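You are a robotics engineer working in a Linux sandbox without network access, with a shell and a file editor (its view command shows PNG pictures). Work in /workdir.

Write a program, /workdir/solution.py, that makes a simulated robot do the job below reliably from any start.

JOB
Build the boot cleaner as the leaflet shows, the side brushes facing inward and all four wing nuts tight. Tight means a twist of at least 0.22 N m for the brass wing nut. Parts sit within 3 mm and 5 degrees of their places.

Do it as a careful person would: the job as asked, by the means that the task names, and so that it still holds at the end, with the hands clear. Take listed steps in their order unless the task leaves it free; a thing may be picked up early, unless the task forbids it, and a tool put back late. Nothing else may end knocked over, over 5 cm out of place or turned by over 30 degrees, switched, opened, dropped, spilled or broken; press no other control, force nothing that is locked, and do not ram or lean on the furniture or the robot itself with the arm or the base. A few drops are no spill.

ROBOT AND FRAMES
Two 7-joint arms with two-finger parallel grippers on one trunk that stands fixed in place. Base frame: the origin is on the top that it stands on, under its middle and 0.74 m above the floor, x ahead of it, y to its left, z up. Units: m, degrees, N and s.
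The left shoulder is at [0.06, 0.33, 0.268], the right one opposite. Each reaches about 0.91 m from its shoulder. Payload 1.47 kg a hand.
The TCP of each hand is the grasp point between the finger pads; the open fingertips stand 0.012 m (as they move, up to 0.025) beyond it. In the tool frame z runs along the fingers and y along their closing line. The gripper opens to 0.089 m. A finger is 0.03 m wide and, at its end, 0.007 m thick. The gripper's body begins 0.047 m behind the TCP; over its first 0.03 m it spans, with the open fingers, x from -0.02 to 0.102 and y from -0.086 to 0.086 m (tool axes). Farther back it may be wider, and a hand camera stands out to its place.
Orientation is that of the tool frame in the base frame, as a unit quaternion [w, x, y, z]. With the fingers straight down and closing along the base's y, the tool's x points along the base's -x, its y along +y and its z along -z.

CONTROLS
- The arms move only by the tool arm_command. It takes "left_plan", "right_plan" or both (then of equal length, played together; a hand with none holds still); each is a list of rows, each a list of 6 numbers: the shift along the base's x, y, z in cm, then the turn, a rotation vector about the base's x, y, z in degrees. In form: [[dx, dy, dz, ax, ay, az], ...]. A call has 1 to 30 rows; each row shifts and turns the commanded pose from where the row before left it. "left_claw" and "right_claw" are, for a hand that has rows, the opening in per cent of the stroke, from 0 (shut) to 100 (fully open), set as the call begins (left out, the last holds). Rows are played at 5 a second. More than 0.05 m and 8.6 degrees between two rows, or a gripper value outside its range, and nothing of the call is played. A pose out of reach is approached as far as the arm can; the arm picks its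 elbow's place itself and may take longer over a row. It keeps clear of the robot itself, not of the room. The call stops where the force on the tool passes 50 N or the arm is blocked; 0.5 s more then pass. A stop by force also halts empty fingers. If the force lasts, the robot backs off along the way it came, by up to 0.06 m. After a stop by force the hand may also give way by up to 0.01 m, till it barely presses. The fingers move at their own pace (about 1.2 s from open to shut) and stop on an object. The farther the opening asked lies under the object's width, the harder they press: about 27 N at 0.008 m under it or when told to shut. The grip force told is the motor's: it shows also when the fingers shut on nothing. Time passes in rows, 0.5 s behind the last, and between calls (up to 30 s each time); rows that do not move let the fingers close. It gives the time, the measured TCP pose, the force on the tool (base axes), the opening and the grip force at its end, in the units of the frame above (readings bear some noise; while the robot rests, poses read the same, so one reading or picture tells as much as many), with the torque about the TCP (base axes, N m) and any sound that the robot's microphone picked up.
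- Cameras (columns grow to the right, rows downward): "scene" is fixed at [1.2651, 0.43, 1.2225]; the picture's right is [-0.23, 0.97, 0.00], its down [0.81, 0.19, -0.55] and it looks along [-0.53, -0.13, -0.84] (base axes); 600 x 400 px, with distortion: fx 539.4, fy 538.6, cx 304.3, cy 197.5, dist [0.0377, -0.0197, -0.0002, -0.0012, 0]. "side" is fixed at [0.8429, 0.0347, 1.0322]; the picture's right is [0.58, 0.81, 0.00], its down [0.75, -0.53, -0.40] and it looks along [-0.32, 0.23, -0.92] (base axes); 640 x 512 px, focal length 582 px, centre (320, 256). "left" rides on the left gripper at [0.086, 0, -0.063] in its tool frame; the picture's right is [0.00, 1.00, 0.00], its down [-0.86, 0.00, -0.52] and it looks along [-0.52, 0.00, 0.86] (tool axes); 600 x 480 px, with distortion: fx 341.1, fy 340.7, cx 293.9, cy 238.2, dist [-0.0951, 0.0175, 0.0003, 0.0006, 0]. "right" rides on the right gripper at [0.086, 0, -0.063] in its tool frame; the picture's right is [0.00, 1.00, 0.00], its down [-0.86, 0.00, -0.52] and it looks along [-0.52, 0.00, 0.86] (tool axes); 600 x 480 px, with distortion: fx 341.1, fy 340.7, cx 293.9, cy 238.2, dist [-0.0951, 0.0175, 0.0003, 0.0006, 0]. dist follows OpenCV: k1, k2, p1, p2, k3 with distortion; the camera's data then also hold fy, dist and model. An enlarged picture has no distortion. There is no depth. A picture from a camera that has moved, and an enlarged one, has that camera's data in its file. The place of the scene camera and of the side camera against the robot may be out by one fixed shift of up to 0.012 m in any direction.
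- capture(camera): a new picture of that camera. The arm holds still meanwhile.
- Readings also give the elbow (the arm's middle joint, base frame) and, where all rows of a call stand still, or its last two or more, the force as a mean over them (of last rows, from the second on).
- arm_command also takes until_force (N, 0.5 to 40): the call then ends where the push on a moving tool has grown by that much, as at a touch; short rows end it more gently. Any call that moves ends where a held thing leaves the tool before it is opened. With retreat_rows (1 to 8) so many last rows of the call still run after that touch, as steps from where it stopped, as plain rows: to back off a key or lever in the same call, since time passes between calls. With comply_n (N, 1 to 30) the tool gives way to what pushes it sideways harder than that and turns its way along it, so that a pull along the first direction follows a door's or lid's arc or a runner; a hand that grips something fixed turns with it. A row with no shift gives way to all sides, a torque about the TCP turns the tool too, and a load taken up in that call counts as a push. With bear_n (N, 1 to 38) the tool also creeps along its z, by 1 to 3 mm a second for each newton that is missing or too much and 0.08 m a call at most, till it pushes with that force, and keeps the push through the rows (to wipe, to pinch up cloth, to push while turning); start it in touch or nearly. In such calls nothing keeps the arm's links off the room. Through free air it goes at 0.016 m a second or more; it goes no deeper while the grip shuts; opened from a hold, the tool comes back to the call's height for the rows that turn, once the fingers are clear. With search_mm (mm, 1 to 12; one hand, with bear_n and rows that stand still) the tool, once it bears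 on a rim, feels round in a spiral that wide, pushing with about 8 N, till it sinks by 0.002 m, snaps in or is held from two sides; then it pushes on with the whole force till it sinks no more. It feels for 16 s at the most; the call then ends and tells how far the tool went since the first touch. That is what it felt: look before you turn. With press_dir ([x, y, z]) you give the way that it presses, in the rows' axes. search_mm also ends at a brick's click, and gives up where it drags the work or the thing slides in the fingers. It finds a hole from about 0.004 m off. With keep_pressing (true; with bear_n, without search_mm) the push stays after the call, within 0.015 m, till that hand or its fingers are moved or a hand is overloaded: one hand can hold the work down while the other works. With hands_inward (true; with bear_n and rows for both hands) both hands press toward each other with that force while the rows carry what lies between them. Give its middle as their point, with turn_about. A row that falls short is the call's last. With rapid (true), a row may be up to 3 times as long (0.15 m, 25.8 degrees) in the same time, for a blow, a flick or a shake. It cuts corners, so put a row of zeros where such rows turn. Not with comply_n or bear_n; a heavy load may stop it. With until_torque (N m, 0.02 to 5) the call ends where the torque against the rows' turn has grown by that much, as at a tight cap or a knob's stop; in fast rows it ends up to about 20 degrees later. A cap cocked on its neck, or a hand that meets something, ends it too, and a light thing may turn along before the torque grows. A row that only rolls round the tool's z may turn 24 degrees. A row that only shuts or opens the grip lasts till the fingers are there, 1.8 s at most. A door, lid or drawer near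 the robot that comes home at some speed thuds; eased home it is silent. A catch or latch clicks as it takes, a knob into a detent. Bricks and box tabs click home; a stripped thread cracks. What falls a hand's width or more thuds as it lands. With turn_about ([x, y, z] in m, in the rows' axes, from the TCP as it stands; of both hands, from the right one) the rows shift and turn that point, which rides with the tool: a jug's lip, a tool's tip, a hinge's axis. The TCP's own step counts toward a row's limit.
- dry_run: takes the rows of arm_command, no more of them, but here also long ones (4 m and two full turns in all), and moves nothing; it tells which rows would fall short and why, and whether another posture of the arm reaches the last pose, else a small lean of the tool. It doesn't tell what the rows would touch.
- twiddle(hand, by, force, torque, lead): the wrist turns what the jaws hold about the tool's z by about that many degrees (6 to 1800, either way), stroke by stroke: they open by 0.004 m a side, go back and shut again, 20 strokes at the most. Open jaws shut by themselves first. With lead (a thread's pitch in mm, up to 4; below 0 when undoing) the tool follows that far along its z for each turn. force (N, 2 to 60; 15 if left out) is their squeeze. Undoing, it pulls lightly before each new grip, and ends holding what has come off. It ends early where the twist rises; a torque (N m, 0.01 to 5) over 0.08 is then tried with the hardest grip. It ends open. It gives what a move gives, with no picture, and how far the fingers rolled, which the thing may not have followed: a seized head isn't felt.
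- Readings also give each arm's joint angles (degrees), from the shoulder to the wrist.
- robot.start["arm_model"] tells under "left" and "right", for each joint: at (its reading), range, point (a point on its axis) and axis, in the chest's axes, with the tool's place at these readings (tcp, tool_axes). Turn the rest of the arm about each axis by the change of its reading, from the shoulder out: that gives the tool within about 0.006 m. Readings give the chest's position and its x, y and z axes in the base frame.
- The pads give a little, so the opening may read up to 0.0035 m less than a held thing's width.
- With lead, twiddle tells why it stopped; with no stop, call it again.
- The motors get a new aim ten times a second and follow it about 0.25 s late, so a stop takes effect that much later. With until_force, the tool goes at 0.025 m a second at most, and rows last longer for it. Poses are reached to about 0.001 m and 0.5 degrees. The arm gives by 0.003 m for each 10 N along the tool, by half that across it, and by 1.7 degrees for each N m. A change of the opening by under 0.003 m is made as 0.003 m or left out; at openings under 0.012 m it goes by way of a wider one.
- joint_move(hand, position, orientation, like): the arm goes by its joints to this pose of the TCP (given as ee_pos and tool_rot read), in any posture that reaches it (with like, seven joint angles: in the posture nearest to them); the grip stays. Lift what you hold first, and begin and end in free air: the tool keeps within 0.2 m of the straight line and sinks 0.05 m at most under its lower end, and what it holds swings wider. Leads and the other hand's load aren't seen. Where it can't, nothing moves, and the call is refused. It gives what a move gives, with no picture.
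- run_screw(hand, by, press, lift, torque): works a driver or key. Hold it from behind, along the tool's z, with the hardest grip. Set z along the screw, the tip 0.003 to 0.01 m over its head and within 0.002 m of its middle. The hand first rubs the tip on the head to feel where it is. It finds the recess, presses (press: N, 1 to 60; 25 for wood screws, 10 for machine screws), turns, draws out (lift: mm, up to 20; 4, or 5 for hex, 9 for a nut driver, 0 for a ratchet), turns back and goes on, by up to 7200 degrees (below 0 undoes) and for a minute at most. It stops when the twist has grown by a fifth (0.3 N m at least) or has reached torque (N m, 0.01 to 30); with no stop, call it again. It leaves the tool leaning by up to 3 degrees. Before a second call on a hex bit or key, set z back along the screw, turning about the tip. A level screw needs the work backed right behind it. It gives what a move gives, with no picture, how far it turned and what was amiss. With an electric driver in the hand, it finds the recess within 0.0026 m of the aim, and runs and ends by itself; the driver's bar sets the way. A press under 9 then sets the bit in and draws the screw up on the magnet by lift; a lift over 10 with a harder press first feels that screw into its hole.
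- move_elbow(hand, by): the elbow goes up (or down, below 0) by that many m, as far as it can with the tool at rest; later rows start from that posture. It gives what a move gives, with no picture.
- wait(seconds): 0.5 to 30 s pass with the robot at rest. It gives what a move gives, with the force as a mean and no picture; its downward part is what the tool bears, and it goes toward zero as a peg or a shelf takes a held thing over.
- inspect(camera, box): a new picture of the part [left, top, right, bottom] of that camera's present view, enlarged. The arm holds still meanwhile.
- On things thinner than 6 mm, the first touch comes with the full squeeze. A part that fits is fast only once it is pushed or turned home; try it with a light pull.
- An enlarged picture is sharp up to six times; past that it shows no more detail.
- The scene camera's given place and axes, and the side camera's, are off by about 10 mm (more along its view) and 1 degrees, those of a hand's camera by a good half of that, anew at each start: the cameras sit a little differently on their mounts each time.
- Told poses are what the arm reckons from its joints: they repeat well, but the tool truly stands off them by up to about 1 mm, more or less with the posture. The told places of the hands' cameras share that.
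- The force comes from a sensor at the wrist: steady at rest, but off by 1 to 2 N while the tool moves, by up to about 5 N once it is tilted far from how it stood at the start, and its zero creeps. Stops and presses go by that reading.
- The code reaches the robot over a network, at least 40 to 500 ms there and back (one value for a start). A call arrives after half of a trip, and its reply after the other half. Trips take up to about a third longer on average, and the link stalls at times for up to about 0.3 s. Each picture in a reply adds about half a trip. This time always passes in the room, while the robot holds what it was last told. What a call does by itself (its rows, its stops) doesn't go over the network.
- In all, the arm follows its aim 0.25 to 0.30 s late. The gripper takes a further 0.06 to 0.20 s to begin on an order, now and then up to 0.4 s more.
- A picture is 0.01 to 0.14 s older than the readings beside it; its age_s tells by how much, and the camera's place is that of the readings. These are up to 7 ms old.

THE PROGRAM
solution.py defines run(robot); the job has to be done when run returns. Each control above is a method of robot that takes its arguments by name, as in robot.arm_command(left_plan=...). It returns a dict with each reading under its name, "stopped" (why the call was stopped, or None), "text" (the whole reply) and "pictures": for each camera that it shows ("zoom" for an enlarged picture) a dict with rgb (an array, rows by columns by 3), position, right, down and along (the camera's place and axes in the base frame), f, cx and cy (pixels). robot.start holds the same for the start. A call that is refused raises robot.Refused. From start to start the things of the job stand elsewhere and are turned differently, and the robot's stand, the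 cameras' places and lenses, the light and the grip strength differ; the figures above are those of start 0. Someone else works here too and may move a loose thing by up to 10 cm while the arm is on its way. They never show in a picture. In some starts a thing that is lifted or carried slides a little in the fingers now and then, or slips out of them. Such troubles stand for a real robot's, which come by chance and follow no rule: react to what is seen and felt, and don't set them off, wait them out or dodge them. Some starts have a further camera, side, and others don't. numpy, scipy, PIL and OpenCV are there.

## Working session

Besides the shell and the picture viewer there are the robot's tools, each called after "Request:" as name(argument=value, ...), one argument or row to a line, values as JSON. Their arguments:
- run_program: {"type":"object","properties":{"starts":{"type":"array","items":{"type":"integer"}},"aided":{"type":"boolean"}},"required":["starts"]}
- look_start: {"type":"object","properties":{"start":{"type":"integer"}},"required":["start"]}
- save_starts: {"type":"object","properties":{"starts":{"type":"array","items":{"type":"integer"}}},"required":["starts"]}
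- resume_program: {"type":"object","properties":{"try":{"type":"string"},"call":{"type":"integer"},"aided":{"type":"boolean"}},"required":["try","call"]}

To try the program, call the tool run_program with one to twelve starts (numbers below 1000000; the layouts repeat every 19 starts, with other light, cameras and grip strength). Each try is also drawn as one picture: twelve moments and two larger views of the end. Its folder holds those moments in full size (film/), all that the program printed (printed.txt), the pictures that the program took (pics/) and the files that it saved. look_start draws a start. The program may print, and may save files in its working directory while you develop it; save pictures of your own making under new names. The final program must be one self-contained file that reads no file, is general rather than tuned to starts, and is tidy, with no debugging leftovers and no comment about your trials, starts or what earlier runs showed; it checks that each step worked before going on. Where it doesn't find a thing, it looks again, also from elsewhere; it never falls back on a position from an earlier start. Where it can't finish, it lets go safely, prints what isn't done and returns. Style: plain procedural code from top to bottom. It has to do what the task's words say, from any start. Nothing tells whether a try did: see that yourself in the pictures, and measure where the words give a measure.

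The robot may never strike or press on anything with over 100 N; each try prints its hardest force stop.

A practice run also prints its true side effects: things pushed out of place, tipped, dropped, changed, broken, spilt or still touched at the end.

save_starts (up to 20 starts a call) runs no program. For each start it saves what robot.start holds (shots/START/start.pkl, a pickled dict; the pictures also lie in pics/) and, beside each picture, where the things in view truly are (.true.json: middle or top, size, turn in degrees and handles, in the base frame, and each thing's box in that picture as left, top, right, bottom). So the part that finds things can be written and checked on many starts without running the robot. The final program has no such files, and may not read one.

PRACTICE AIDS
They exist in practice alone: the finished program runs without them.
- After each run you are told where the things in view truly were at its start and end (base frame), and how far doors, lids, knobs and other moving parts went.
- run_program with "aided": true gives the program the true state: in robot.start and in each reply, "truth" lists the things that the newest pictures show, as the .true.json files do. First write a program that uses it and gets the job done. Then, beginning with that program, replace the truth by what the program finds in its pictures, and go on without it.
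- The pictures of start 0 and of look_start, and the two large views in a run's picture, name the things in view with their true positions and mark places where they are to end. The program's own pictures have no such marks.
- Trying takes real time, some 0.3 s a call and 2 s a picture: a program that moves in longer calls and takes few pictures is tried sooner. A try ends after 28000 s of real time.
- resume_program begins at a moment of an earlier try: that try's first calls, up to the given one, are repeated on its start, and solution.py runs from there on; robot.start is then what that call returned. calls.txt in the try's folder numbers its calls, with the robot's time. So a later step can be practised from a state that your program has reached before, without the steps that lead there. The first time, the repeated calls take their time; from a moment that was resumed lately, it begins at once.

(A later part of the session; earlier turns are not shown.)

View /workdir/tmp/a.png

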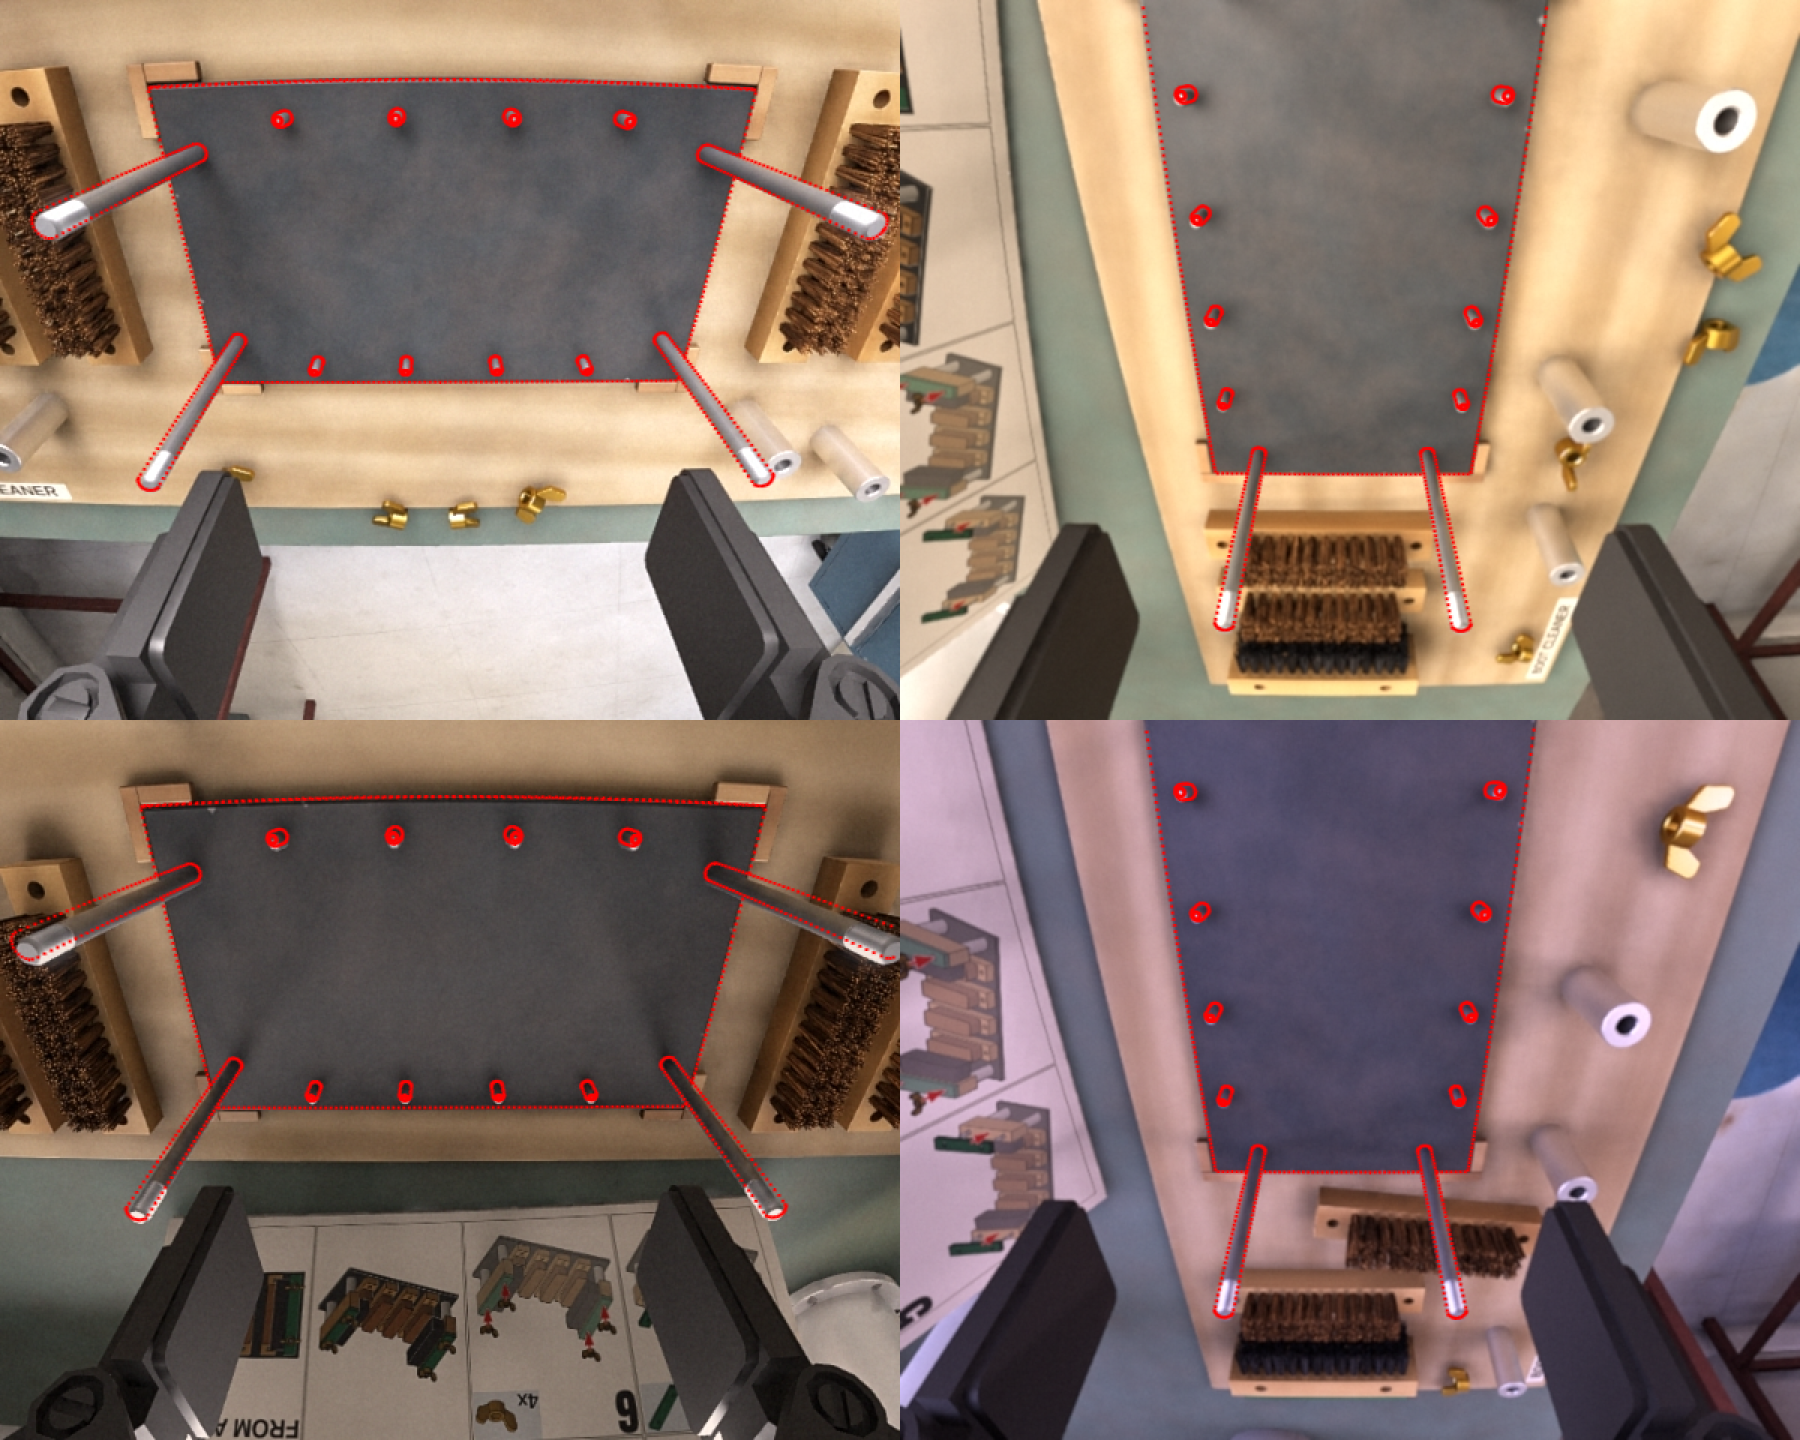

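```bash
cd /workdir && ls -la . src dev tmp | head -120 && cat src/a_geom.py src/b_model.py
```

```text
.:
total 48
drwxr-xr-x  9 agent agent  4096 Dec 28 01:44 .
drwxr-xr-x 22 root  root   4096 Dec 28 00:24 ..
drwxr-xr-x  2 agent agent  4096 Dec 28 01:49 dev
drwxr-xr-x  2 agent agent  4096 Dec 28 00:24 pics
drwxr-xr-x 28 agent agent  4096 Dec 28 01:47 runs
drwxr-xr-x 21 agent agent  4096 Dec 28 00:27 shots
-rw-r--r--  1 agent agent 10105 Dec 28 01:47 solution.py
drwxr-xr-x  2 agent agent  4096 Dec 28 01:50 src
drwxr-xr-x  3 agent agent  4096 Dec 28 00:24 start0
drwxr-xr-x  2 agent agent  4096 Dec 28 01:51 tmp

dev:
total 40
drwxr-xr-x 2 agent agent 4096 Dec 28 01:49 .
drwxr-xr-x 9 agent agent 4096 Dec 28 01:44 ..
-rw-r--r-- 1 agent agent 4944 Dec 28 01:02 base.py
-rw-r--r-- 1 agent agent 1327 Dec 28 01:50 data.py
-rw-r--r-- 1 agent agent 1640 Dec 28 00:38 m1.py
-rw-r--r-- 1 agent agent 1771 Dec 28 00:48 m2.py
-rw-r--r-- 1 agent agent 2451 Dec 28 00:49 m3.py
-rw-r--r-- 1 agent agent 1751 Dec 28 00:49 m4.py
-rw-r--r-- 1 agent agent 4040 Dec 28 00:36 tools.py

src:
total 36
drwxr-xr-x 2 agent agent 4096 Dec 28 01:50 .
drwxr-xr-x 9 agent agent 4096 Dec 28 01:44 ..
-rw-r--r-- 1 agent agent 2042 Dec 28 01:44 a_geom.py
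-rw-r--r-- 1 agent agent 4251 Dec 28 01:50 b_model.py
-rw-r--r-- 1 agent agent 3066 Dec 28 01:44 c_cam.py
-rw-r--r-- 1 agent agent 2732 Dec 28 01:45 d_move.py
-rw-r--r-- 1 agent agent 6612 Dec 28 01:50 e_see.py

tmp:
total 19772
drwxr-xr-x 2 agent agent    4096 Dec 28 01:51 .
drwxr-xr-x 9 agent agent    4096 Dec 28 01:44 ..
-rw-r--r-- 1 agent agent 3291428 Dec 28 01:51 a.png
-rw-r--r-- 1 agent agent 1250404 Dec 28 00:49 b.png
-rw-r--r-- 1 agent agent    3678 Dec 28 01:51 cal.pkl
-rw-r--r-- 1 agent agent     402 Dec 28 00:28 cat.py
-rw-r--r-- 1 agent agent    2265 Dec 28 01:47 collect.py
-rw-r--r-- 1 agent agent     470 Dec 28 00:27 lay.py
-rw-r--r-- 1 agent agent 2325718 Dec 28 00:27 m_scene_0.png
-rw-r--r-- 1 agent agent 2350642 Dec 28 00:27 m_scene_12.png
-rw-r--r-- 1 agent agent  419374 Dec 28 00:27 m_scene_18.png
-rw-r--r-- 1 agent agent 2305869 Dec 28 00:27 m_scene_6.png
-rw-r--r-- 1 agent agent 2549576 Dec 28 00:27 m_side_0.png
-rw-r--r-- 1 agent agent 2557240 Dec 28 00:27 m_side_12.png
-rw-r--r-- 1 agent agent  474916 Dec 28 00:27 m_side_18.png
-rw-r--r-- 1 agent agent 2665531 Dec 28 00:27 m_side_6.png
-rw-r--r-- 1 agent agent     655 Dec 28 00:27 mont.py
-rw-r--r-- 1 agent agent    1115 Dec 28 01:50 t_cal.py
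-rw-r--r-- 1 agent agent     755 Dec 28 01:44 t_plate.py
-rw-r--r-- 1 agent agent     332 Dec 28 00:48 x1.pkl
"""Builds the boot cleaner with the left arm, guided by its hand camera."""
import itertools

import cv2
import numpy as np
from scipy.optimize import least_squares
from scipy.spatial import ConvexHull
from scipy.spatial.transform import Rotation

X, Y, UP = np.eye(3)
S = {}  # what the program knows: the robot, its last readings, the plate, the parts


# ---------------------------------------------------------------- poses (4 x 4 matrices)

def spin(vector):
    """Rotation matrix of a rotation vector in degrees."""
    return cv2.Rodrigues(np.radians(np.array(vector, float)))[0]


def spin_of(matrix):
    return np.degrees(Rotation.from_matrix(matrix[:3, :3]).as_rotvec())


def frame(place=(0, 0, 0), turn=np.eye(3)):
    pose = np.eye(4)
    pose[:3, :3], pose[:3, 3] = turn, place
    return pose


def flat(place, yaw=0.0):
    return frame(place, spin(UP * yaw))


def inverse(pose):
    return frame(-pose[:3, 3] @ pose[:3, :3], pose[:3, :3].T)


def apply(pose, points):
    return np.asarray(points) @ pose[:3, :3].T + pose[:3, 3]


def raised(pose, height):
    return frame(UP * height) @ pose


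def at_height(pose, z):
    return raised(pose, z - pose[2, 3])


def nudged(pose, change):
    """The pose shifted (mm) and turned (degrees) along its own axes."""
    return pose @ frame(np.array(change[:3]) / 1000, spin(change[3:]))


def wrap(angle):
    return (angle + 180) % 360 - 180


def heading(vector):
    return np.degrees(np.arctan2(vector[1], vector[0]))


def toward(yaw):
    return spin(UP * yaw)[:, 0]


def lean_of(pose):
    return np.degrees(np.arccos(np.clip(pose[2, 2], -1, 1)))


def fingers_down(yaw, tilt=0.0):
    """Tool orientation with the camera's side toward yaw; tilt lifts that side."""
    return spin(UP * yaw) @ np.diag([1.0, -1.0, -1.0]) @ spin(Y * tilt)


def swing_and_yaw(pose):
    axis = np.cross(-UP, pose[:3, 2])
    size = np.linalg.norm(axis)
    swing = axis / max(size, 1e-9) * np.degrees(np.arctan2(size, -pose[2, 2]))
    return swing, heading(spin(-swing) @ pose[:3, 0])


# ---------------------------------------------------------------- shapes (mm in, m out)

def solid(corners, colour):
    """A convex piece with points along its edges: place, direction, two face normals, crease."""
    corners = np.array(corners, float) / 1000
    hull, edges = ConvexHull(corners), []
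    for i, k in itertools.product(range(len(hull.simplices)), range(3)):
        j = hull.neighbors[i, k]
        one, other = hull.equations[[i, j], :3]
        if j > i and one @ other < 0.9999:
            a, b = corners[np.delete(hull.simplices[i], k)]
            length = np.linalg.norm(b - a)
            count = int(length / 0.003) + 1
            edges += [[*(a + (b - a) * (n + 0.5) / count), *((b - a) / length), *one, *other, one @ other < 0.7]
                      for n in range(count)]
    low, high = corners.min(0), corners.max(0)
    return {"corners": corners, "colour": colour, "edges": np.array(edges),
            "planes": np.unique(hull.equations.round(6), axis=0), "box": np.r_[high + low, high - low] / 2}


def block(xs, ys, zs, colour=None):
    return solid(list(itertools.product(xs, ys, zs)), colour)


def peg(x, y, profile, colour):
    angles = np.radians(np.arange(0, 360, 15))
    return solid([[x + r * np.cos(a), y + r * np.sin(a), z] for r, z in profile for a in angles], colour)


def holes(xs, radius, height):
    """Rims of holes through a part, as edge points."""
    return np.array([[(x + radius * np.cos(a)) / 1000, radius * np.sin(a) / 1000, z / 1000,
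                      -np.sin(a), np.cos(a), 0, 0, 0, side, 0, 0, side, 1]
                     for x in xs for z, side in ((0, -1), (height, 1)) for a in np.radians(np.arange(0, 360, 15))])


STROKE = 0.0888
BOARD_Z, PLATE_Z, STUD_Z = 0.009, 0.017, 0.127
PLATE_HALF = np.array([0.135, 0.0785, 0.004])
STUDS = [(u, v) for u in (-118, 118) for v in (-50, 50)]
PIN_ROWS = (-25, 25, -75, 75)
WING = [(8, 2.7), (17.8, 6.4), (20.2, 18), (19.4, 20.4), (16, 21.3), (13, 21), (8, 11.2)]

# Each part's frame lies at the middle of its underside, z up; its usual grip closes along y.
KINDS = {
    "sole brush": {"solids": [block((-75, 75), (-15, 15), (0, 18), "wood"),
                              block((-55, 55), (-13, 13), (18, 42), "brown")],
                   "holes": holes((-64, 64), 4, 18), "mark": "brown"},
    "sleeve": {"solids": [peg(0, 0, [(11, 0), (11, 50)], "steel")],
               "holes": holes((0,), 5, 50), "mark": "steel"},
    "side brush": {"solids": [block((-75, 75), (-12, 12), (0, 40), "wood"),
                              block((-68, 68), (12, 40), (5, 35), "black")],
                   "holes": holes((-50, 50), 5, 40), "mark": "black"},
    "top rail": {"solids": [block((-75, 75), (-12, 12), (0, 9), "green")],
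                 "holes": holes((-50, 50), 5, 9), "mark": "green"},
    "wing nut": {"solids": [peg(0, 0, [(8.3, 0), (8.3, 11.2)], "brass")]
                 + [solid([[x, side * y, z] for x in (-2, 2) for y, z in WING], "brass") for side in (-1, 1)],
                 "holes": holes((0,), 4.5, 11.2), "mark": "brass"},
    "plate": {"solids": [block((-135, 135), (-78.5, 78.5), (-8, 0), "plate")]
              + [peg(u, v, [(4, 0), (4, 109), (3, 110)], "steel") for u, v in STUDS]
              + [peg(u, v, [(3, 0), (3, 9.5), (1.6, 12)], "steel") for u in PIN_ROWS for v in (-64, 64)],
              "holes": np.zeros((0, 13))},
}


def tip_length(width):
    """How far the fingertips stand beyond the TCP at an opening."""
    return np.sqrt(0.055 ** 2 - (0.035465 - (STROKE - width) / 2) ** 2) - 0.030039


def hand_boxes(width):
    """Boxes (middle, half size) round the fingers, the gripper's body and its camera."""
    y, tip = 500 * width, 1000 * tip_length(width)
    spans = [((-15, 15), sorted((side * y, side * (y + thick))), (tip - back, tip - front))
             for side in (-1, 1) for thick, back, front in ((7, 16, 0), (13, 37, 16), (26, 52, 37), (42, 100, 52))]
    spans += [((-22, 22), (-50, 50), (-90, -58)), ((-40, 40), (-52, 52), (-200, -85)),
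              ((-55, -20), (-22, 22), (-135, -82)), ((30, 95), (-12, 12), (-130, -75)),
              ((62, 110), (-24, 24), (-88, -40))]
    spans = np.array(spans) / 1000
    return np.c_[spans.mean(2), np.diff(spans)[..., 0] / 2]
```

```bash
cd /workdir && cat src/c_cam.py src/d_move.py src/e_see.py
```

```text
# ---------------------------------------------------------------- cameras

def camera_pose(picture, mount=None):
    left, _, right = np.linalg.svd(np.column_stack([picture[k] for k in ("right", "down", "along")]))
    told = frame(picture["position"], left @ right)
    return told if mount is None else nudged(told, mount)


def project(picture, points, pose=None):
    local = apply(inverse(picture["pose"] if pose is None else pose), points)
    depth = np.maximum(local[..., 2], 0.01)
    x, y = np.clip(local[..., 0] / depth, -3, 3), np.clip(local[..., 1] / depth, -3, 3)
    k1, k2, p1, p2 = picture.get("dist", np.zeros(5))[:4]
    r2 = np.minimum(x * x + y * y, 1.6)
    gain = 1 + k1 * r2 + k2 * r2 * r2
    column = x * gain + 2 * p1 * x * y + p2 * (r2 + 2 * x * x)
    row = y * gain + 2 * p2 * x * y + p1 * (r2 + 2 * y * y)
    return np.stack([column * picture["f"] + picture["cx"],
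                     row * picture.get("fy", picture["f"]) + picture["cy"]], -1)


def on_plane(picture, pixels, z):
    lens = np.array([[picture["f"], 0, picture["cx"]],
                     [0, picture.get("fy", picture["f"]), picture["cy"]], [0, 0, 1]])
    flat_rays = cv2.undistortPoints(np.array(pixels, float).reshape(-1, 1, 2), lens,
                                    np.array(picture.get("dist", np.zeros(5)), float))[:, 0]
    rays = np.c_[flat_rays, np.ones(len(flat_rays))] @ picture["pose"][:3, :3].T
    eye = picture["pose"][:3, 3]
    return eye + rays * ((z - eye[2]) / np.minimum(rays[:, 2:], -0.05))


def sample(image, pixels):
    pixels = np.asarray(pixels, np.float32)
    grid = pixels.reshape(1, -1, 2) if pixels.ndim == 2 else pixels
    values = cv2.remap(image, grid, None, cv2.INTER_LINEAR, borderMode=cv2.BORDER_REPLICATE)
    return values[0] if pixels.ndim == 2 else values


def spot_plate(picture):
    """Rough pose of the base plate: a dark, bluish rectangle of the right size on bright wood."""
    logs = np.log(cv2.GaussianBlur(picture["rgb"].astype(np.float32), (0, 0), 1.0) + 8)
    warmth = 2 * (logs[..., 0] - logs[..., 2]) + logs[..., 1]
    best, found = 0.3, None
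    for level in np.arange(warmth.min(), warmth.max(), 0.06):
        mask = cv2.morphologyEx((warmth < level).astype(np.uint8), cv2.MORPH_OPEN, np.ones((5, 5)))
        for contour in cv2.findContours(mask, cv2.RETR_LIST, cv2.CHAIN_APPROX_SIMPLE)[0]:
            if cv2.contourArea(contour) < 1200:
                continue
            rim = on_plane(picture, contour[:, 0], PLATE_Z)[:, :2].astype(np.float32)
            middle, size, yaw = cv2.minAreaRect(rim)
            misfit = np.abs(np.sort(size)[::-1] / (2 * PLATE_HALF[:2]) - 1).sum()
            misfit += 1 - cv2.contourArea(rim) / max(size[0] * size[1], 1e-6)
            pose = flat([*middle, PLATE_Z], yaw + 90 * (size[1] > size[0]))
            around = apply(pose, [[u, v, 0] for u in (-0.06, 0, 0.06) for v in (-0.1, 0.1)])
            if misfit < best and np.median(sample(warmth, project(picture, around))) > level + 0.2:
                best, found = misfit, pose
    return found


# ---------------------------------------------------------------- moving the arm

def call(control, **arguments):
    reply = getattr(S["robot"], control)(**arguments)
    if "left_ee_pos" in reply:
        S["reply"] = reply
    return reply


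def tool(hand="left"):
    w, x, y, z = S["reply"][hand + "_tool_rot"]
    return frame(S["reply"][hand + "_ee_pos"], Rotation.from_quat([x, y, z, w]).as_matrix())


def opening():
    return S["reply"]["left_opening"]


def claw(width):
    return float(np.clip(100 * width / STROKE, 0, 100))


def azimuth(pose):
    return heading(pose[:3, 3] - S["shoulder"])


def between(start, goal, fractions, wrist=0.0):
    """Poses on the way; the yaw goes the way round that the last joint allows."""
    swing0, yaw0 = swing_and_yaw(start)
    swing1, yaw1 = swing_and_yaw(goal)
    yaw0 = azimuth(start) + wrist + wrap(yaw0 - azimuth(start) - wrist)
    yaw1 = yaw0 + wrap(yaw1 - yaw0)
    if abs(yaw1 - yaw0) > 15:
        yaw1 = azimuth(goal) + wrap(yaw1 - azimuth(goal))
    return [frame(start[:3, 3] + t * (goal[:3, 3] - start[:3, 3]),
                  spin(swing0 + t * (swing1 - swing0)) @ fingers_down(yaw0 + t * (yaw1 - yaw0)))
            for t in fractions]


def rows_through(poses):
    return [np.r_[100 * (b[:3, 3] - a[:3, 3]), spin_of(b @ inverse(a))].tolist()
            for a, b in zip(poses, poses[1:])]


def glide(goal, width=None, gently=False, **options):
    """Moves the tool straight to a pose; tells whether nothing stopped it."""
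    start, wrist = tool(), S["reply"]["left_joint angles"][6]
    probe = np.array(rows_through(between(start, goal, np.linspace(0, 1, 13), wrist)))
    count = max(np.linalg.norm(probe[:, :3], axis=1).max() / 4.5, np.linalg.norm(probe[:, 3:], axis=1).max() / 8.2) * 12
    steps = np.ones(int(count) + 1)
    if gently:
        steps = np.r_[0.15, 0.3, 0.5, 0.75, steps, 0.5]
    rows = rows_through(between(start, goal, np.r_[0, np.cumsum(steps)] / steps.sum(), wrist))
    if width is not None:
        options["left_claw"] = claw(width)
    for first in range(0, len(rows), 30):
        if call("arm_command", left_plan=rows[first:first + 30], **options)["stopped"]:
            return False
    return True


def grip(width):
    call("arm_command", left_plan=[[0.0] * 6], left_claw=claw(width))


def raise_elbow():
    if abs(S["reply"]["left_joint angles"][2]) > 15:
        try:
            call("move_elbow", hand="left", by=0.2)
        except S["robot"].Refused:
            pass


def park_right_arm():
    shift = (np.array([0.35, -0.28, 0.36]) - tool("right")[:3, 3]) * 100
    count = int(np.linalg.norm(shift) / 4.5) + 1
    call("arm_command", right_plan=[[*(shift / count).tolist(), 0.0, 0.0, 0.0]] * count)


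# ---------------------------------------------------------------- fitting shapes to edges in pictures

def unhidden(points, eye, blockers):
    """Which points the eye sees past convex blockers, each given as (pose, planes)."""
    seen = np.ones(len(points), bool)
    for pose, planes in blockers:
        back = inverse(pose)
        at_eye = planes[:, :3] @ apply(back, eye) + planes[:, 3] + 0.0003
        at_point = apply(back, points) @ planes[:, :3].T + planes[:, 3] + 0.0003
        crossing = at_eye / np.where(at_eye == at_point, 1e-12, at_eye - at_point)
        enters = np.where(at_point < at_eye, crossing, 0).max(1)
        leaves = np.where(at_point >= at_eye, crossing, 1).min(1)
        seen &= np.maximum(enters, 0) >= np.minimum(leaves, 1)
    return seen


def box_planes(box):
    return np.c_[np.vstack([np.eye(3), -np.eye(3)]), np.r_[-box[:3] - box[3:], box[:3] - box[3:]]]


def in_view(picture, pixels, margin=4):
    rows, columns = picture["rgb"].shape[:2]
    return np.all((pixels > margin) & (pixels < [columns - margin, rows - margin]), axis=-1)


def visible_edges(picture, kind, pose, others=()):
    """The hard edges of a part that the picture shows, in the part's frame."""
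    solids = KINDS[kind]["solids"]
    edges = np.vstack([s["edges"] for s in solids if s["colour"] not in ("brown", "black")] + [KINDS[kind]["holes"]])
    eye = picture["pose"][:3, 3]
    sight = apply(inverse(pose), eye) - edges[:, :3]
    one, other = (sight * edges[:, 6:9]).sum(1) > 0, (sight * edges[:, 9:12]).sum(1) > 0
    edges = edges[np.where(edges[:, 12] > 0, one | other, one ^ other)]
    edges = edges[in_view(picture, project(picture, apply(pose, edges[:, :3])))]
    blockers = [(p, s["planes"]) for k, p in [(kind, pose), *others] for s in KINDS[k]["solids"]]
    blockers += [(picture["tool"], box_planes(box)) for box in hand_boxes(picture["opening"])[:8]]
    return edges[unhidden(apply(pose, edges[:, :3]), eye, blockers)]


def edge_pixels(picture, edges, pose):
    """Pixels of edge points, their normals in the picture, and the pixels per mm there."""
    points = apply(pose, edges[:, :3])
    pixels = project(picture, points)
    along = project(picture, apply(pose, edges[:, :3] + 1e-4 * edges[:, 3:6])) - pixels
    normals = along[:, ::-1] * [1, -1] / (np.linalg.norm(along, axis=1)[:, None] + 1e-9)
    return pixels, normals, picture["f"] / 1000 / np.linalg.norm(points - picture["pose"][:3, 3], axis=1)


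def strongest_steps(image, pixels, normals, reach, rising=False):
    """Along each normal, the offset of the strongest step in the image, and its strength."""
    offsets = np.arange(-reach - 1.5, reach + 1.6, 0.5)
    line = pixels[:, None] + normals[:, None] * offsets[:, None]
    across = (normals[:, ::-1] * [1, -1])[:, None]
    profile = sum(sample(image, line + k * across) for k in (-1.5, 0, 1.5)) / 3
    steps = profile[:, 4:] - profile[:, :-4]
    steps = steps if rising else np.linalg.norm(steps, axis=2)
    offsets = offsets[2:-2]
    peak = (steps * np.exp(-0.5 * (offsets / reach) ** 2))[:, 1:-1].argmax(1) + 1
    before, top, after = (steps[np.arange(len(pixels)), peak + k] for k in (-1, 0, 1))
    shift = 0.25 * (before - after) / np.minimum(before - 2 * top + after, -1e-6)
    return offsets[peak] + np.clip(shift, -0.5, 0.5), top * (top >= np.maximum(before, after))


def fit_edges(pictures, kind, pose, axes, give, reaches, others=(), mount_give=np.zeros(6)):
    """Moves a part till its edges lie on those in the pictures.

    give tells how freely it may shift (mm) and turn (degrees) along the given axes, mount_give how
    freely the camera's mount may. Returns the pose and the share of its edges that were found.
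    """
    pivot = frame(apply(pose, KINDS[kind]["solids"][0]["box"][:3]), axes[:3, :3])
    give, first_mount = np.r_[give, mount_give], S["mount"]
    free, change, share = np.flatnonzero(give), np.zeros(12), 0.0

    def placed(values):
        return nudged(pivot, values[:6]) @ inverse(pivot) @ pose

    def misfit(values):
        return np.concatenate([
            ((project(p, apply(placed(values), points), nudged(p["told"], first_mount + values[6:])) - found)
             * normals).sum(1) / scale for p, points, found, normals, scale, _ in matches])

    for reach in reaches:
        matches, now = [], placed(change)
        for picture in pictures:
            picture["pose"] = nudged(picture["told"], first_mount + change[6:])
            edges = visible_edges(picture, kind, now, others)
            outline = kind == "plate" and reach > 3
            if outline:
                edges = edges[(np.abs(edges[:, 2]) < 1e-5) & (np.abs(edges[:, :2]) > PLATE_HALF[:2] - 1e-5).any(1)]
            if len(edges) < 8:
                continue
            pixels, normals, scale = edge_pixels(picture, edges, now)
            normals *= np.sign(((pixels - project(picture, now[:3, 3])) * normals).sum(1) + 1e-9)[:, None]
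            offsets, strength = strongest_steps(picture["warmth" if outline else "tones"], pixels, normals,
                                                max(1.5, reach * np.median(scale)), outline)
            matches.append((picture, edges[:, :3], pixels + normals * offsets[:, None], normals, scale, strength))
        if not matches:
            return pose, 0.0
        clear = np.clip(np.concatenate([match[5] for match in matches]) / 0.08 - 0.3, 0, 1)
        for _ in range(3):
            errors = misfit(change)
            slopes = np.column_stack([(misfit(change + 0.02 * np.eye(12)[k]) - errors) / 0.02 for k in free])
            weights = clear / (1 + (errors / max(0.2, reach / 3)) ** 2) * 150 * len(matches) / len(errors)
            change[free] -= np.linalg.solve(slopes.T * weights @ slopes + np.diag(give[free] ** -2.0),
                                            slopes.T * weights @ errors + change[free] / give[free] ** 2)
        share = np.mean(clear * (np.abs(misfit(change)) < np.maximum(0.5, 0.7 / np.concatenate([m[4] for m in matches]))))
    S["mount"] = first_mount + change[6:]
    for picture in pictures:
        picture["pose"] = nudged(picture["told"], S["mount"])
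    return placed(change), share


def prepared(picture):
    """Adds the camera's pose, the hand's state and smoothed logarithmic tones to a picture."""
    tones = np.log(cv2.GaussianBlur(picture["rgb"].astype(np.float32), (0, 0), 0.8) + 20)
    told = camera_pose(picture)
    return dict(picture, told=told, pose=nudged(told, S["mount"]), tool=tool(), opening=opening(), tones=tones,
                warmth=2 * (tones[..., 0] - tones[..., 2]) + tones[..., 1])
```

```bash
cd /workdir && cat dev/data.py tmp/t_cal.py tmp/collect.py tmp/lay.py; cat dev/base.py
```

```text
import pickle,glob,cv2,numpy as np
def logs(pat='01[45]_start*'):
    for f in sorted(glob.glob(f'/workdir/runs/{pat}/log.pkl')):
        L=pickle.load(open(f,'rb'))
        for e in L:
            if 'png' in e: e['pic']['rgb']=cv2.imdecode(np.frombuffer(e.pop('png'),np.uint8),1)[:,:,::-1].copy()
        yield f.split('/')[-2],L
def montage(ims,n,out,size=(600,480)):
    ims=[cv2.resize(i,size,interpolation=cv2.INTER_AREA) for i in ims]
    while len(ims)%n: ims.append(0*ims[0])
    cv2.imwrite(out,np.vstack([np.hstack(ims[i:i+n]) for i in range(0,len(ims),n)])[:,:,::-1])
def source(parts='abcde'):
    import glob
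    return ''.join(open(f).read() for f in sorted(glob.glob('/workdir/src/*.py')) if f.split('/')[-1][0] in parts)
def mkpic(g,e):
    R=g['Rotation'].from_matrix(e['tool'][:3,:3]).as_quat()
    g['S']['reply']={'left_ee_pos':e['tool'][:3,3],'left_tool_rot':[R[3],*R[:3]],'left_opening':e['opening']}
    p=g['prepared'](e['pic']); p['tag']=e['tag']; p['truth']=e.get('truth'); return p
def overlay(g,p,items,im=None,col=(255,0,0),others=()):
    im=p['rgb'].copy() if im is None else im
    for kind,pose in items:
        E=g['visible_edges'](p,kind,pose,others)
        for q in g['project'](p,g['apply'](pose,E[:,:3])): cv2.circle(im,(int(q[0]*16),int(q[1]*16)),8,col,-1,cv2.LINE_AA,4)
    return im
import sys,time; sys.path.insert(0,'/workdir/dev')
from data import *
exec(source()); g=globals(); np.set_printoptions(precision=2,suppress=True,linewidth=200)
out={}; ims=[]
for n,L in logs():
    S['mount']=np.zeros(6); P=[e for e in L if e['tag']=='plate'][0]['P']
    pics=[mkpic(g,e) for e in L if e['tag'] in('first','cal','survey')]; t=time.time()
    Q,sh=fit_edges(pics,'plate',P,P,[30,30,1,0,0,3],[25,14,8,4,2,1.5,1,0.7],mount_give=[10,10,10,1.5,1.5,1.5])
    T={(t['name'],tuple(t['centre'])):t for e in L if e.get('truth') for t in e['truth']}
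    c=np.mean([k[1] for k in T if k[0]=='top rail'],0)-0.0145*toward(135)
    per=[]
    for p in pics:
        q,s=fit_edges([p],'plate',Q,Q,[5,5,0,0,0,1],[1.5,1,.7]); per.append(np.linalg.norm(q[:2,3]-Q[:2,3])*1e3)
    print(n,S['mount'],((Q[:3,3]-[*c[:2],0.017])*1e3),round(heading(Q[:,0]),2),round(sh,2),np.array(per).round(1),round(time.time()-t,1))
    out[n]=(S['mount'],Q); ims.append(overlay(g,pics[1+len(ims)%3],[('plate',Q)]))
pickle.dump(out,open('/workdir/tmp/cal.pkl','wb')); montage([ims[i] for i in(0,4,5,7)],2,'/workdir/tmp/a.png',(900,720))

STROKE=0.0888; PLATE_Z=0.017; PLATE_HALF=np.array([0.135,0.0785,0.004])
def snap(tag):
    import pickle
    r=call("capture",camera="left"); p=r["pictures"]["left"]; p["pose"]=camera_pose(p)
    S["log"].append(dict(tag=tag,pic={k:v for k,v in p.items() if k!='rgb'},png=cv2.imencode('.png',p['rgb'][:,:,::-1])[1].tobytes(),tool=tool(),opening=opening(),truth=r.get("truth"),q=S["reply"]["left_joint angles"]))
    for t in r.get("truth",[]): S["T"][(t['name'],round(t['centre'][0],2),round(t['centre'][1],2))]=t
    return p
def run(robot):
    import pickle
    S.update(robot=robot,reply=robot.start,shoulder=np.array([0.06,0.33,0.268]),log=[],T={})
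    p=robot.start["pictures"]["scene"]; p["pose"]=camera_pose(p); P=spot_plate(p)
    if P[0,0]<0: P=P@flat((0,0,0),180)
    park_right_arm(); glide(at_height(tool(),0.38))
    y=heading(P[:,0])
    def view(u,v,z,yaw,tilt,tag):
        glide(frame([*apply(P,[u,v,0])[:2],z],fingers_down(y+yaw,tilt))); raise_elbow(); return snap(tag)
    glide(frame([*apply(P,[0,-0.03,0])[:2],0.36],fingers_down(y+90)))
    Q=spot_plate(snap('first'))
    if Q is not None: P=Q if Q[0,0]>0 else Q@flat((0,0,0),180)
    else: print('NO PLATE')
    y=heading(P[:,0]); S['log'].append(dict(tag='plate',P=P))
    view(0,0,0.2,90,0,'cal'); view(0,0,0.2,0,0,'cal'); view(0,0,0.19,-90,0,'cal')
    view(0.26,-0.04,0.3,-90,20,'survey'); view(0,-0.04,0.3,-90,20,'survey'); view(-0.27,-0.04,0.3,-90,20,'survey')
    seen=[]
    for t in sorted(S['T'].values(),key=lambda t:t['centre'][0]+t['centre'][1]):
        c=np.array(t['centre']); n=t['name']
        if 'base' in n or any(np.linalg.norm(c-s)<0.02 for s,_ in seen) or sum(m==n for _,m in seen)>=(4 if 'nut' in n else 2 if 'sole' not in n else 1): continue
        seen.append((c,n)); a=heading(c-S['shoulder']); r=np.hypot(*(c-S['shoulder'])[:2])
        yaw=t['yaw']-90
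        if abs(wrap(yaw-a))>(130 if 'nut' in n else 90): yaw+=180
        R=fingers_down(yaw)
        if r>0.7: R=fingers_down(a,25)
        T=frame([c[0],c[1],0.12],R); glide(at_height(tool(),0.2)); glide(at_height(T,0.2),width=0.06); raise_elbow()
        uv=apply(inverse(P),c)
        if abs(uv[0])>0.26 or abs(wrap(yaw-y+90))<60: glide(T)
        snap(n)
    pickle.dump(S['log'],open('log.pkl','wb'))
import pickle,json,numpy as np,glob,sys
for s in range(19):
    T={}
    for f in glob.glob(f'/workdir/shots/{s}/pics/*.true.json'):
        for t in json.load(open(f))['things']:
            T[(t['name'],tuple(t['centre']))]=t
    print('start',s,len(T))
    for nm in sorted(set(k[0] for k in T)):
        print('   ',nm,' '.join(f"({t['centre'][0]:.3f},{t['centre'][1]:.3f},{t['centre'][2]:.3f}|{t['yaw']:.0f}|{t['tilt']})" for k,t in sorted(T.items()) if k[0]==nm))
import numpy as np, cv2, pickle, time
from scipy.spatial.transform import Rotation as Rot
from scipy.optimize import least_squares
S={}
UP=np.array([0,0,1.])
def rotv(v): return cv2.Rodrigues(np.array(v,float))[0]
def vec_of(R): return Rot.from_matrix(R).as_rotvec()
def quat_mat(q): return Rot.from_quat([q[1],q[2],q[3],q[0]]).as_matrix()
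def down(yaw,tilt=0.0):
    a=np.radians(yaw); x=np.array([np.cos(a),np.sin(a),0]); y=np.cross(-UP,x)
    return np.column_stack([x,y,-UP])@rotv([0,np.radians(tilt),0])
def split(R):
    ax=np.cross(-UP,R[:,2]); s=np.linalg.norm(ax); sw=ax/max(s,1e-9)*np.arctan2(s,-R[2,2])
    x=rotv(-sw)@R[:,0]; return sw,np.degrees(np.arctan2(x[1],x[0]))
def wrap(a): return (a+180)%360-180
def fk(q,h='left'):
    m=S['robot'].start['arm_model'][h] if 'model' not in S else S['model'][h]
    R=np.eye(3); t=np.array(S['r']['chest position']); pts=[]; axs=[]
    for p,a,d in zip(np.array(m['point']),np.array(m['axis']),np.radians(q-np.array(m['at']))):
        pts.append(R@p+t); axs.append(R@a); Q=rotv(a/np.linalg.norm(a)*d); t=t+R@(p-Q@p); R=R@Q
    p=R@m['tcp']+t; pts=np.array(pts); axs=np.array(axs)
    return p,R@np.array(m['tool_axes']).T,np.vstack([np.cross(axs,p-pts).T,axs.T]),pts
def note(r):
    if 'left_ee_pos' in r: S['r']=r
    return r
def pose(h='left'): return np.array(S['r'][h+'_ee_pos']),quat_mat(S['r'][h+'_tool_rot'])
def az(p,h='left'): return np.degrees(np.arctan2(p[1]-(0.33 if h=='left' else -0.33),p[0]-0.06))
def go(p,R,h='left',claw=None,step=0.045,turn=8.3,**kw):
    p0,R0=S.get(h) or pose(h); p=np.array(p,float)
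    s0,y0=split(R0); s1,y1=split(R)
    q7=S['r'][h+'_joint angles'][6]
    y0=az(p0,h)+q7+wrap(y0-az(p0,h)-q7) if h=='left' else y0
    y1=az(p,h)+wrap(y1-az(p,h)) if h=='left' else y0+wrap(y1-y0)
    n=max(1,int(np.ceil(max(np.linalg.norm(p-p0)/step,(abs(y1-y0)+np.degrees(np.linalg.norm(s1-s0)))/turn))))
    rows=[]; Rp=R0
    for k in range(1,n+1):
        Rk=rotv(s0+(s1-s0)*k/n)@down(y0+(y1-y0)*k/n)
        rows.append([float(v) for v in np.r_[(p-p0)*100/n,np.degrees(vec_of(Rk@Rp.T))]]); Rp=Rk
    S[h]=(p,R)
    for k in range(0,n,30):
        a={h+'_plan':rows[k:k+30]}
        if claw is not None: a[h+'_claw']=float(claw)
        r=note(S['robot'].arm_command(**a,**kw))
        if r['stopped']: print('stopped',r['stopped']); S[h]=pose(h); break
    return r
def show(t):
    r=S['r']; p,R=pose(); print(t,r['time_s'],p,r['left_joint angles'],'F',r['left_ft_force'],'M',r['left_moment'],r['left_opening'],r['left_gripper_force'])
def proj0(pic,P):
    d=P-pic['position']; x=np.array([d@pic['right'],d@pic['down'],d@pic['along']]); x=x[:2]/x[2]; r2=x@x
    if 'dist' in pic: x=x*(1+pic['dist'][0]*r2+pic['dist'][1]*r2*r2)
    return x*pic['f']+[pic['cx'],pic['cy']]
def zoom(cam,pic,P,b):
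    H,W=pic['rgb'].shape[:2]; c=np.clip(proj0(pic,np.array(P)),[b,b*H/W],[W-b,H-b*H/W])
    return S['robot'].inspect(camera=cam,box=[float(v) for v in(c[0]-b,c[1]-b*H/W,c[0]+b,c[1]+b*H/W)])
def B(u,v,z): 
    a=np.radians(45.1); return np.array([0.5313+u*np.cos(a)-v*np.sin(a),0.3472+u*np.sin(a)+v*np.cos(a),z])
def tip(w): return 0.012+np.sqrt(0.055**2-(0.035465-(0.0888-w)/2)**2)-0.042039
def pct(w): return float(np.clip(w/0.0888*100,0,100))
def grip(w):
    return note(S['robot'].arm_command(left_plan=[[0]*6],left_claw=pct(w)))
def elbow():
    t=S['r']['time_s']
    try: r=note(S['robot'].move_elbow(hand='left',by=0.2)); print('  elbow',round(r['time_s']-t,1),r['stopped'],r['left_joint angles'],(pose()[0]-S['left'][0]).round(4), [l for l in r['text'].split('\n') if ':' not in l])
    except S['robot'].Refused as e: print('  elbow refused',e)
def extra(r): 
    for l in r['text'].split('\n'):
        if not l.startswith(('left_','right_','time_s','chest','left joints','right joints')): print('   >',l[:300])
def snap(): return S['robot'].capture(camera='left')['pictures']['left']
def settle(p,R,n=3):
    log=[]
    for i in range(n+1):
        e=p-pose()[0]; log.append((e*1e3).round(1).tolist())
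        if np.linalg.norm(e[:2])<0.0004 or i==n: break
        go(S['left'][0]+e*[0.7,0.7,0],R)
    print('   settle',log)
def pick(P,R,w,wo,zsafe=0.17):
    p0,R0=S['left']; go([p0[0],p0[1],max(p0[2],zsafe)],R0)
    p=np.array(P)-R[:,2]*tip(w)
    go([p[0],p[1],zsafe],R,claw=pct(wo)); elbow(); go(p+[0,0,0.05],R); snap()
    r=go(p,R,until_force=6); show('at'); extra(r); r=grip(w-0.009); show('grip'); extra(r)
    r=go(p+[0,0,0.05],R,step=0.008); show('lifted'); extra(r); snap()
    r=go([p[0],p[1],zsafe+0.02],R)
def put(P,R,w,wo,h,zsafe=0.19):
    p=np.array(P)-R[:,2]*tip(w)
    go([p[0],p[1],zsafe],R); elbow(); go(p+[0,0,h+0.004],R); settle(p,R); show('above'); snap()
    for k in range(3):
        q=S['left'][0]; r=go([q[0],q[1],p[2]-0.004],R,until_force=10); show('down'); print('  rest',(pose()[0]-p).round(4))
        if pose()[0][2]-p[2]<0.002: break
    grip(wo); show('open'); p=S['left'][0]; r=go([p[0],p[1],zsafe],R); extra(r)
```

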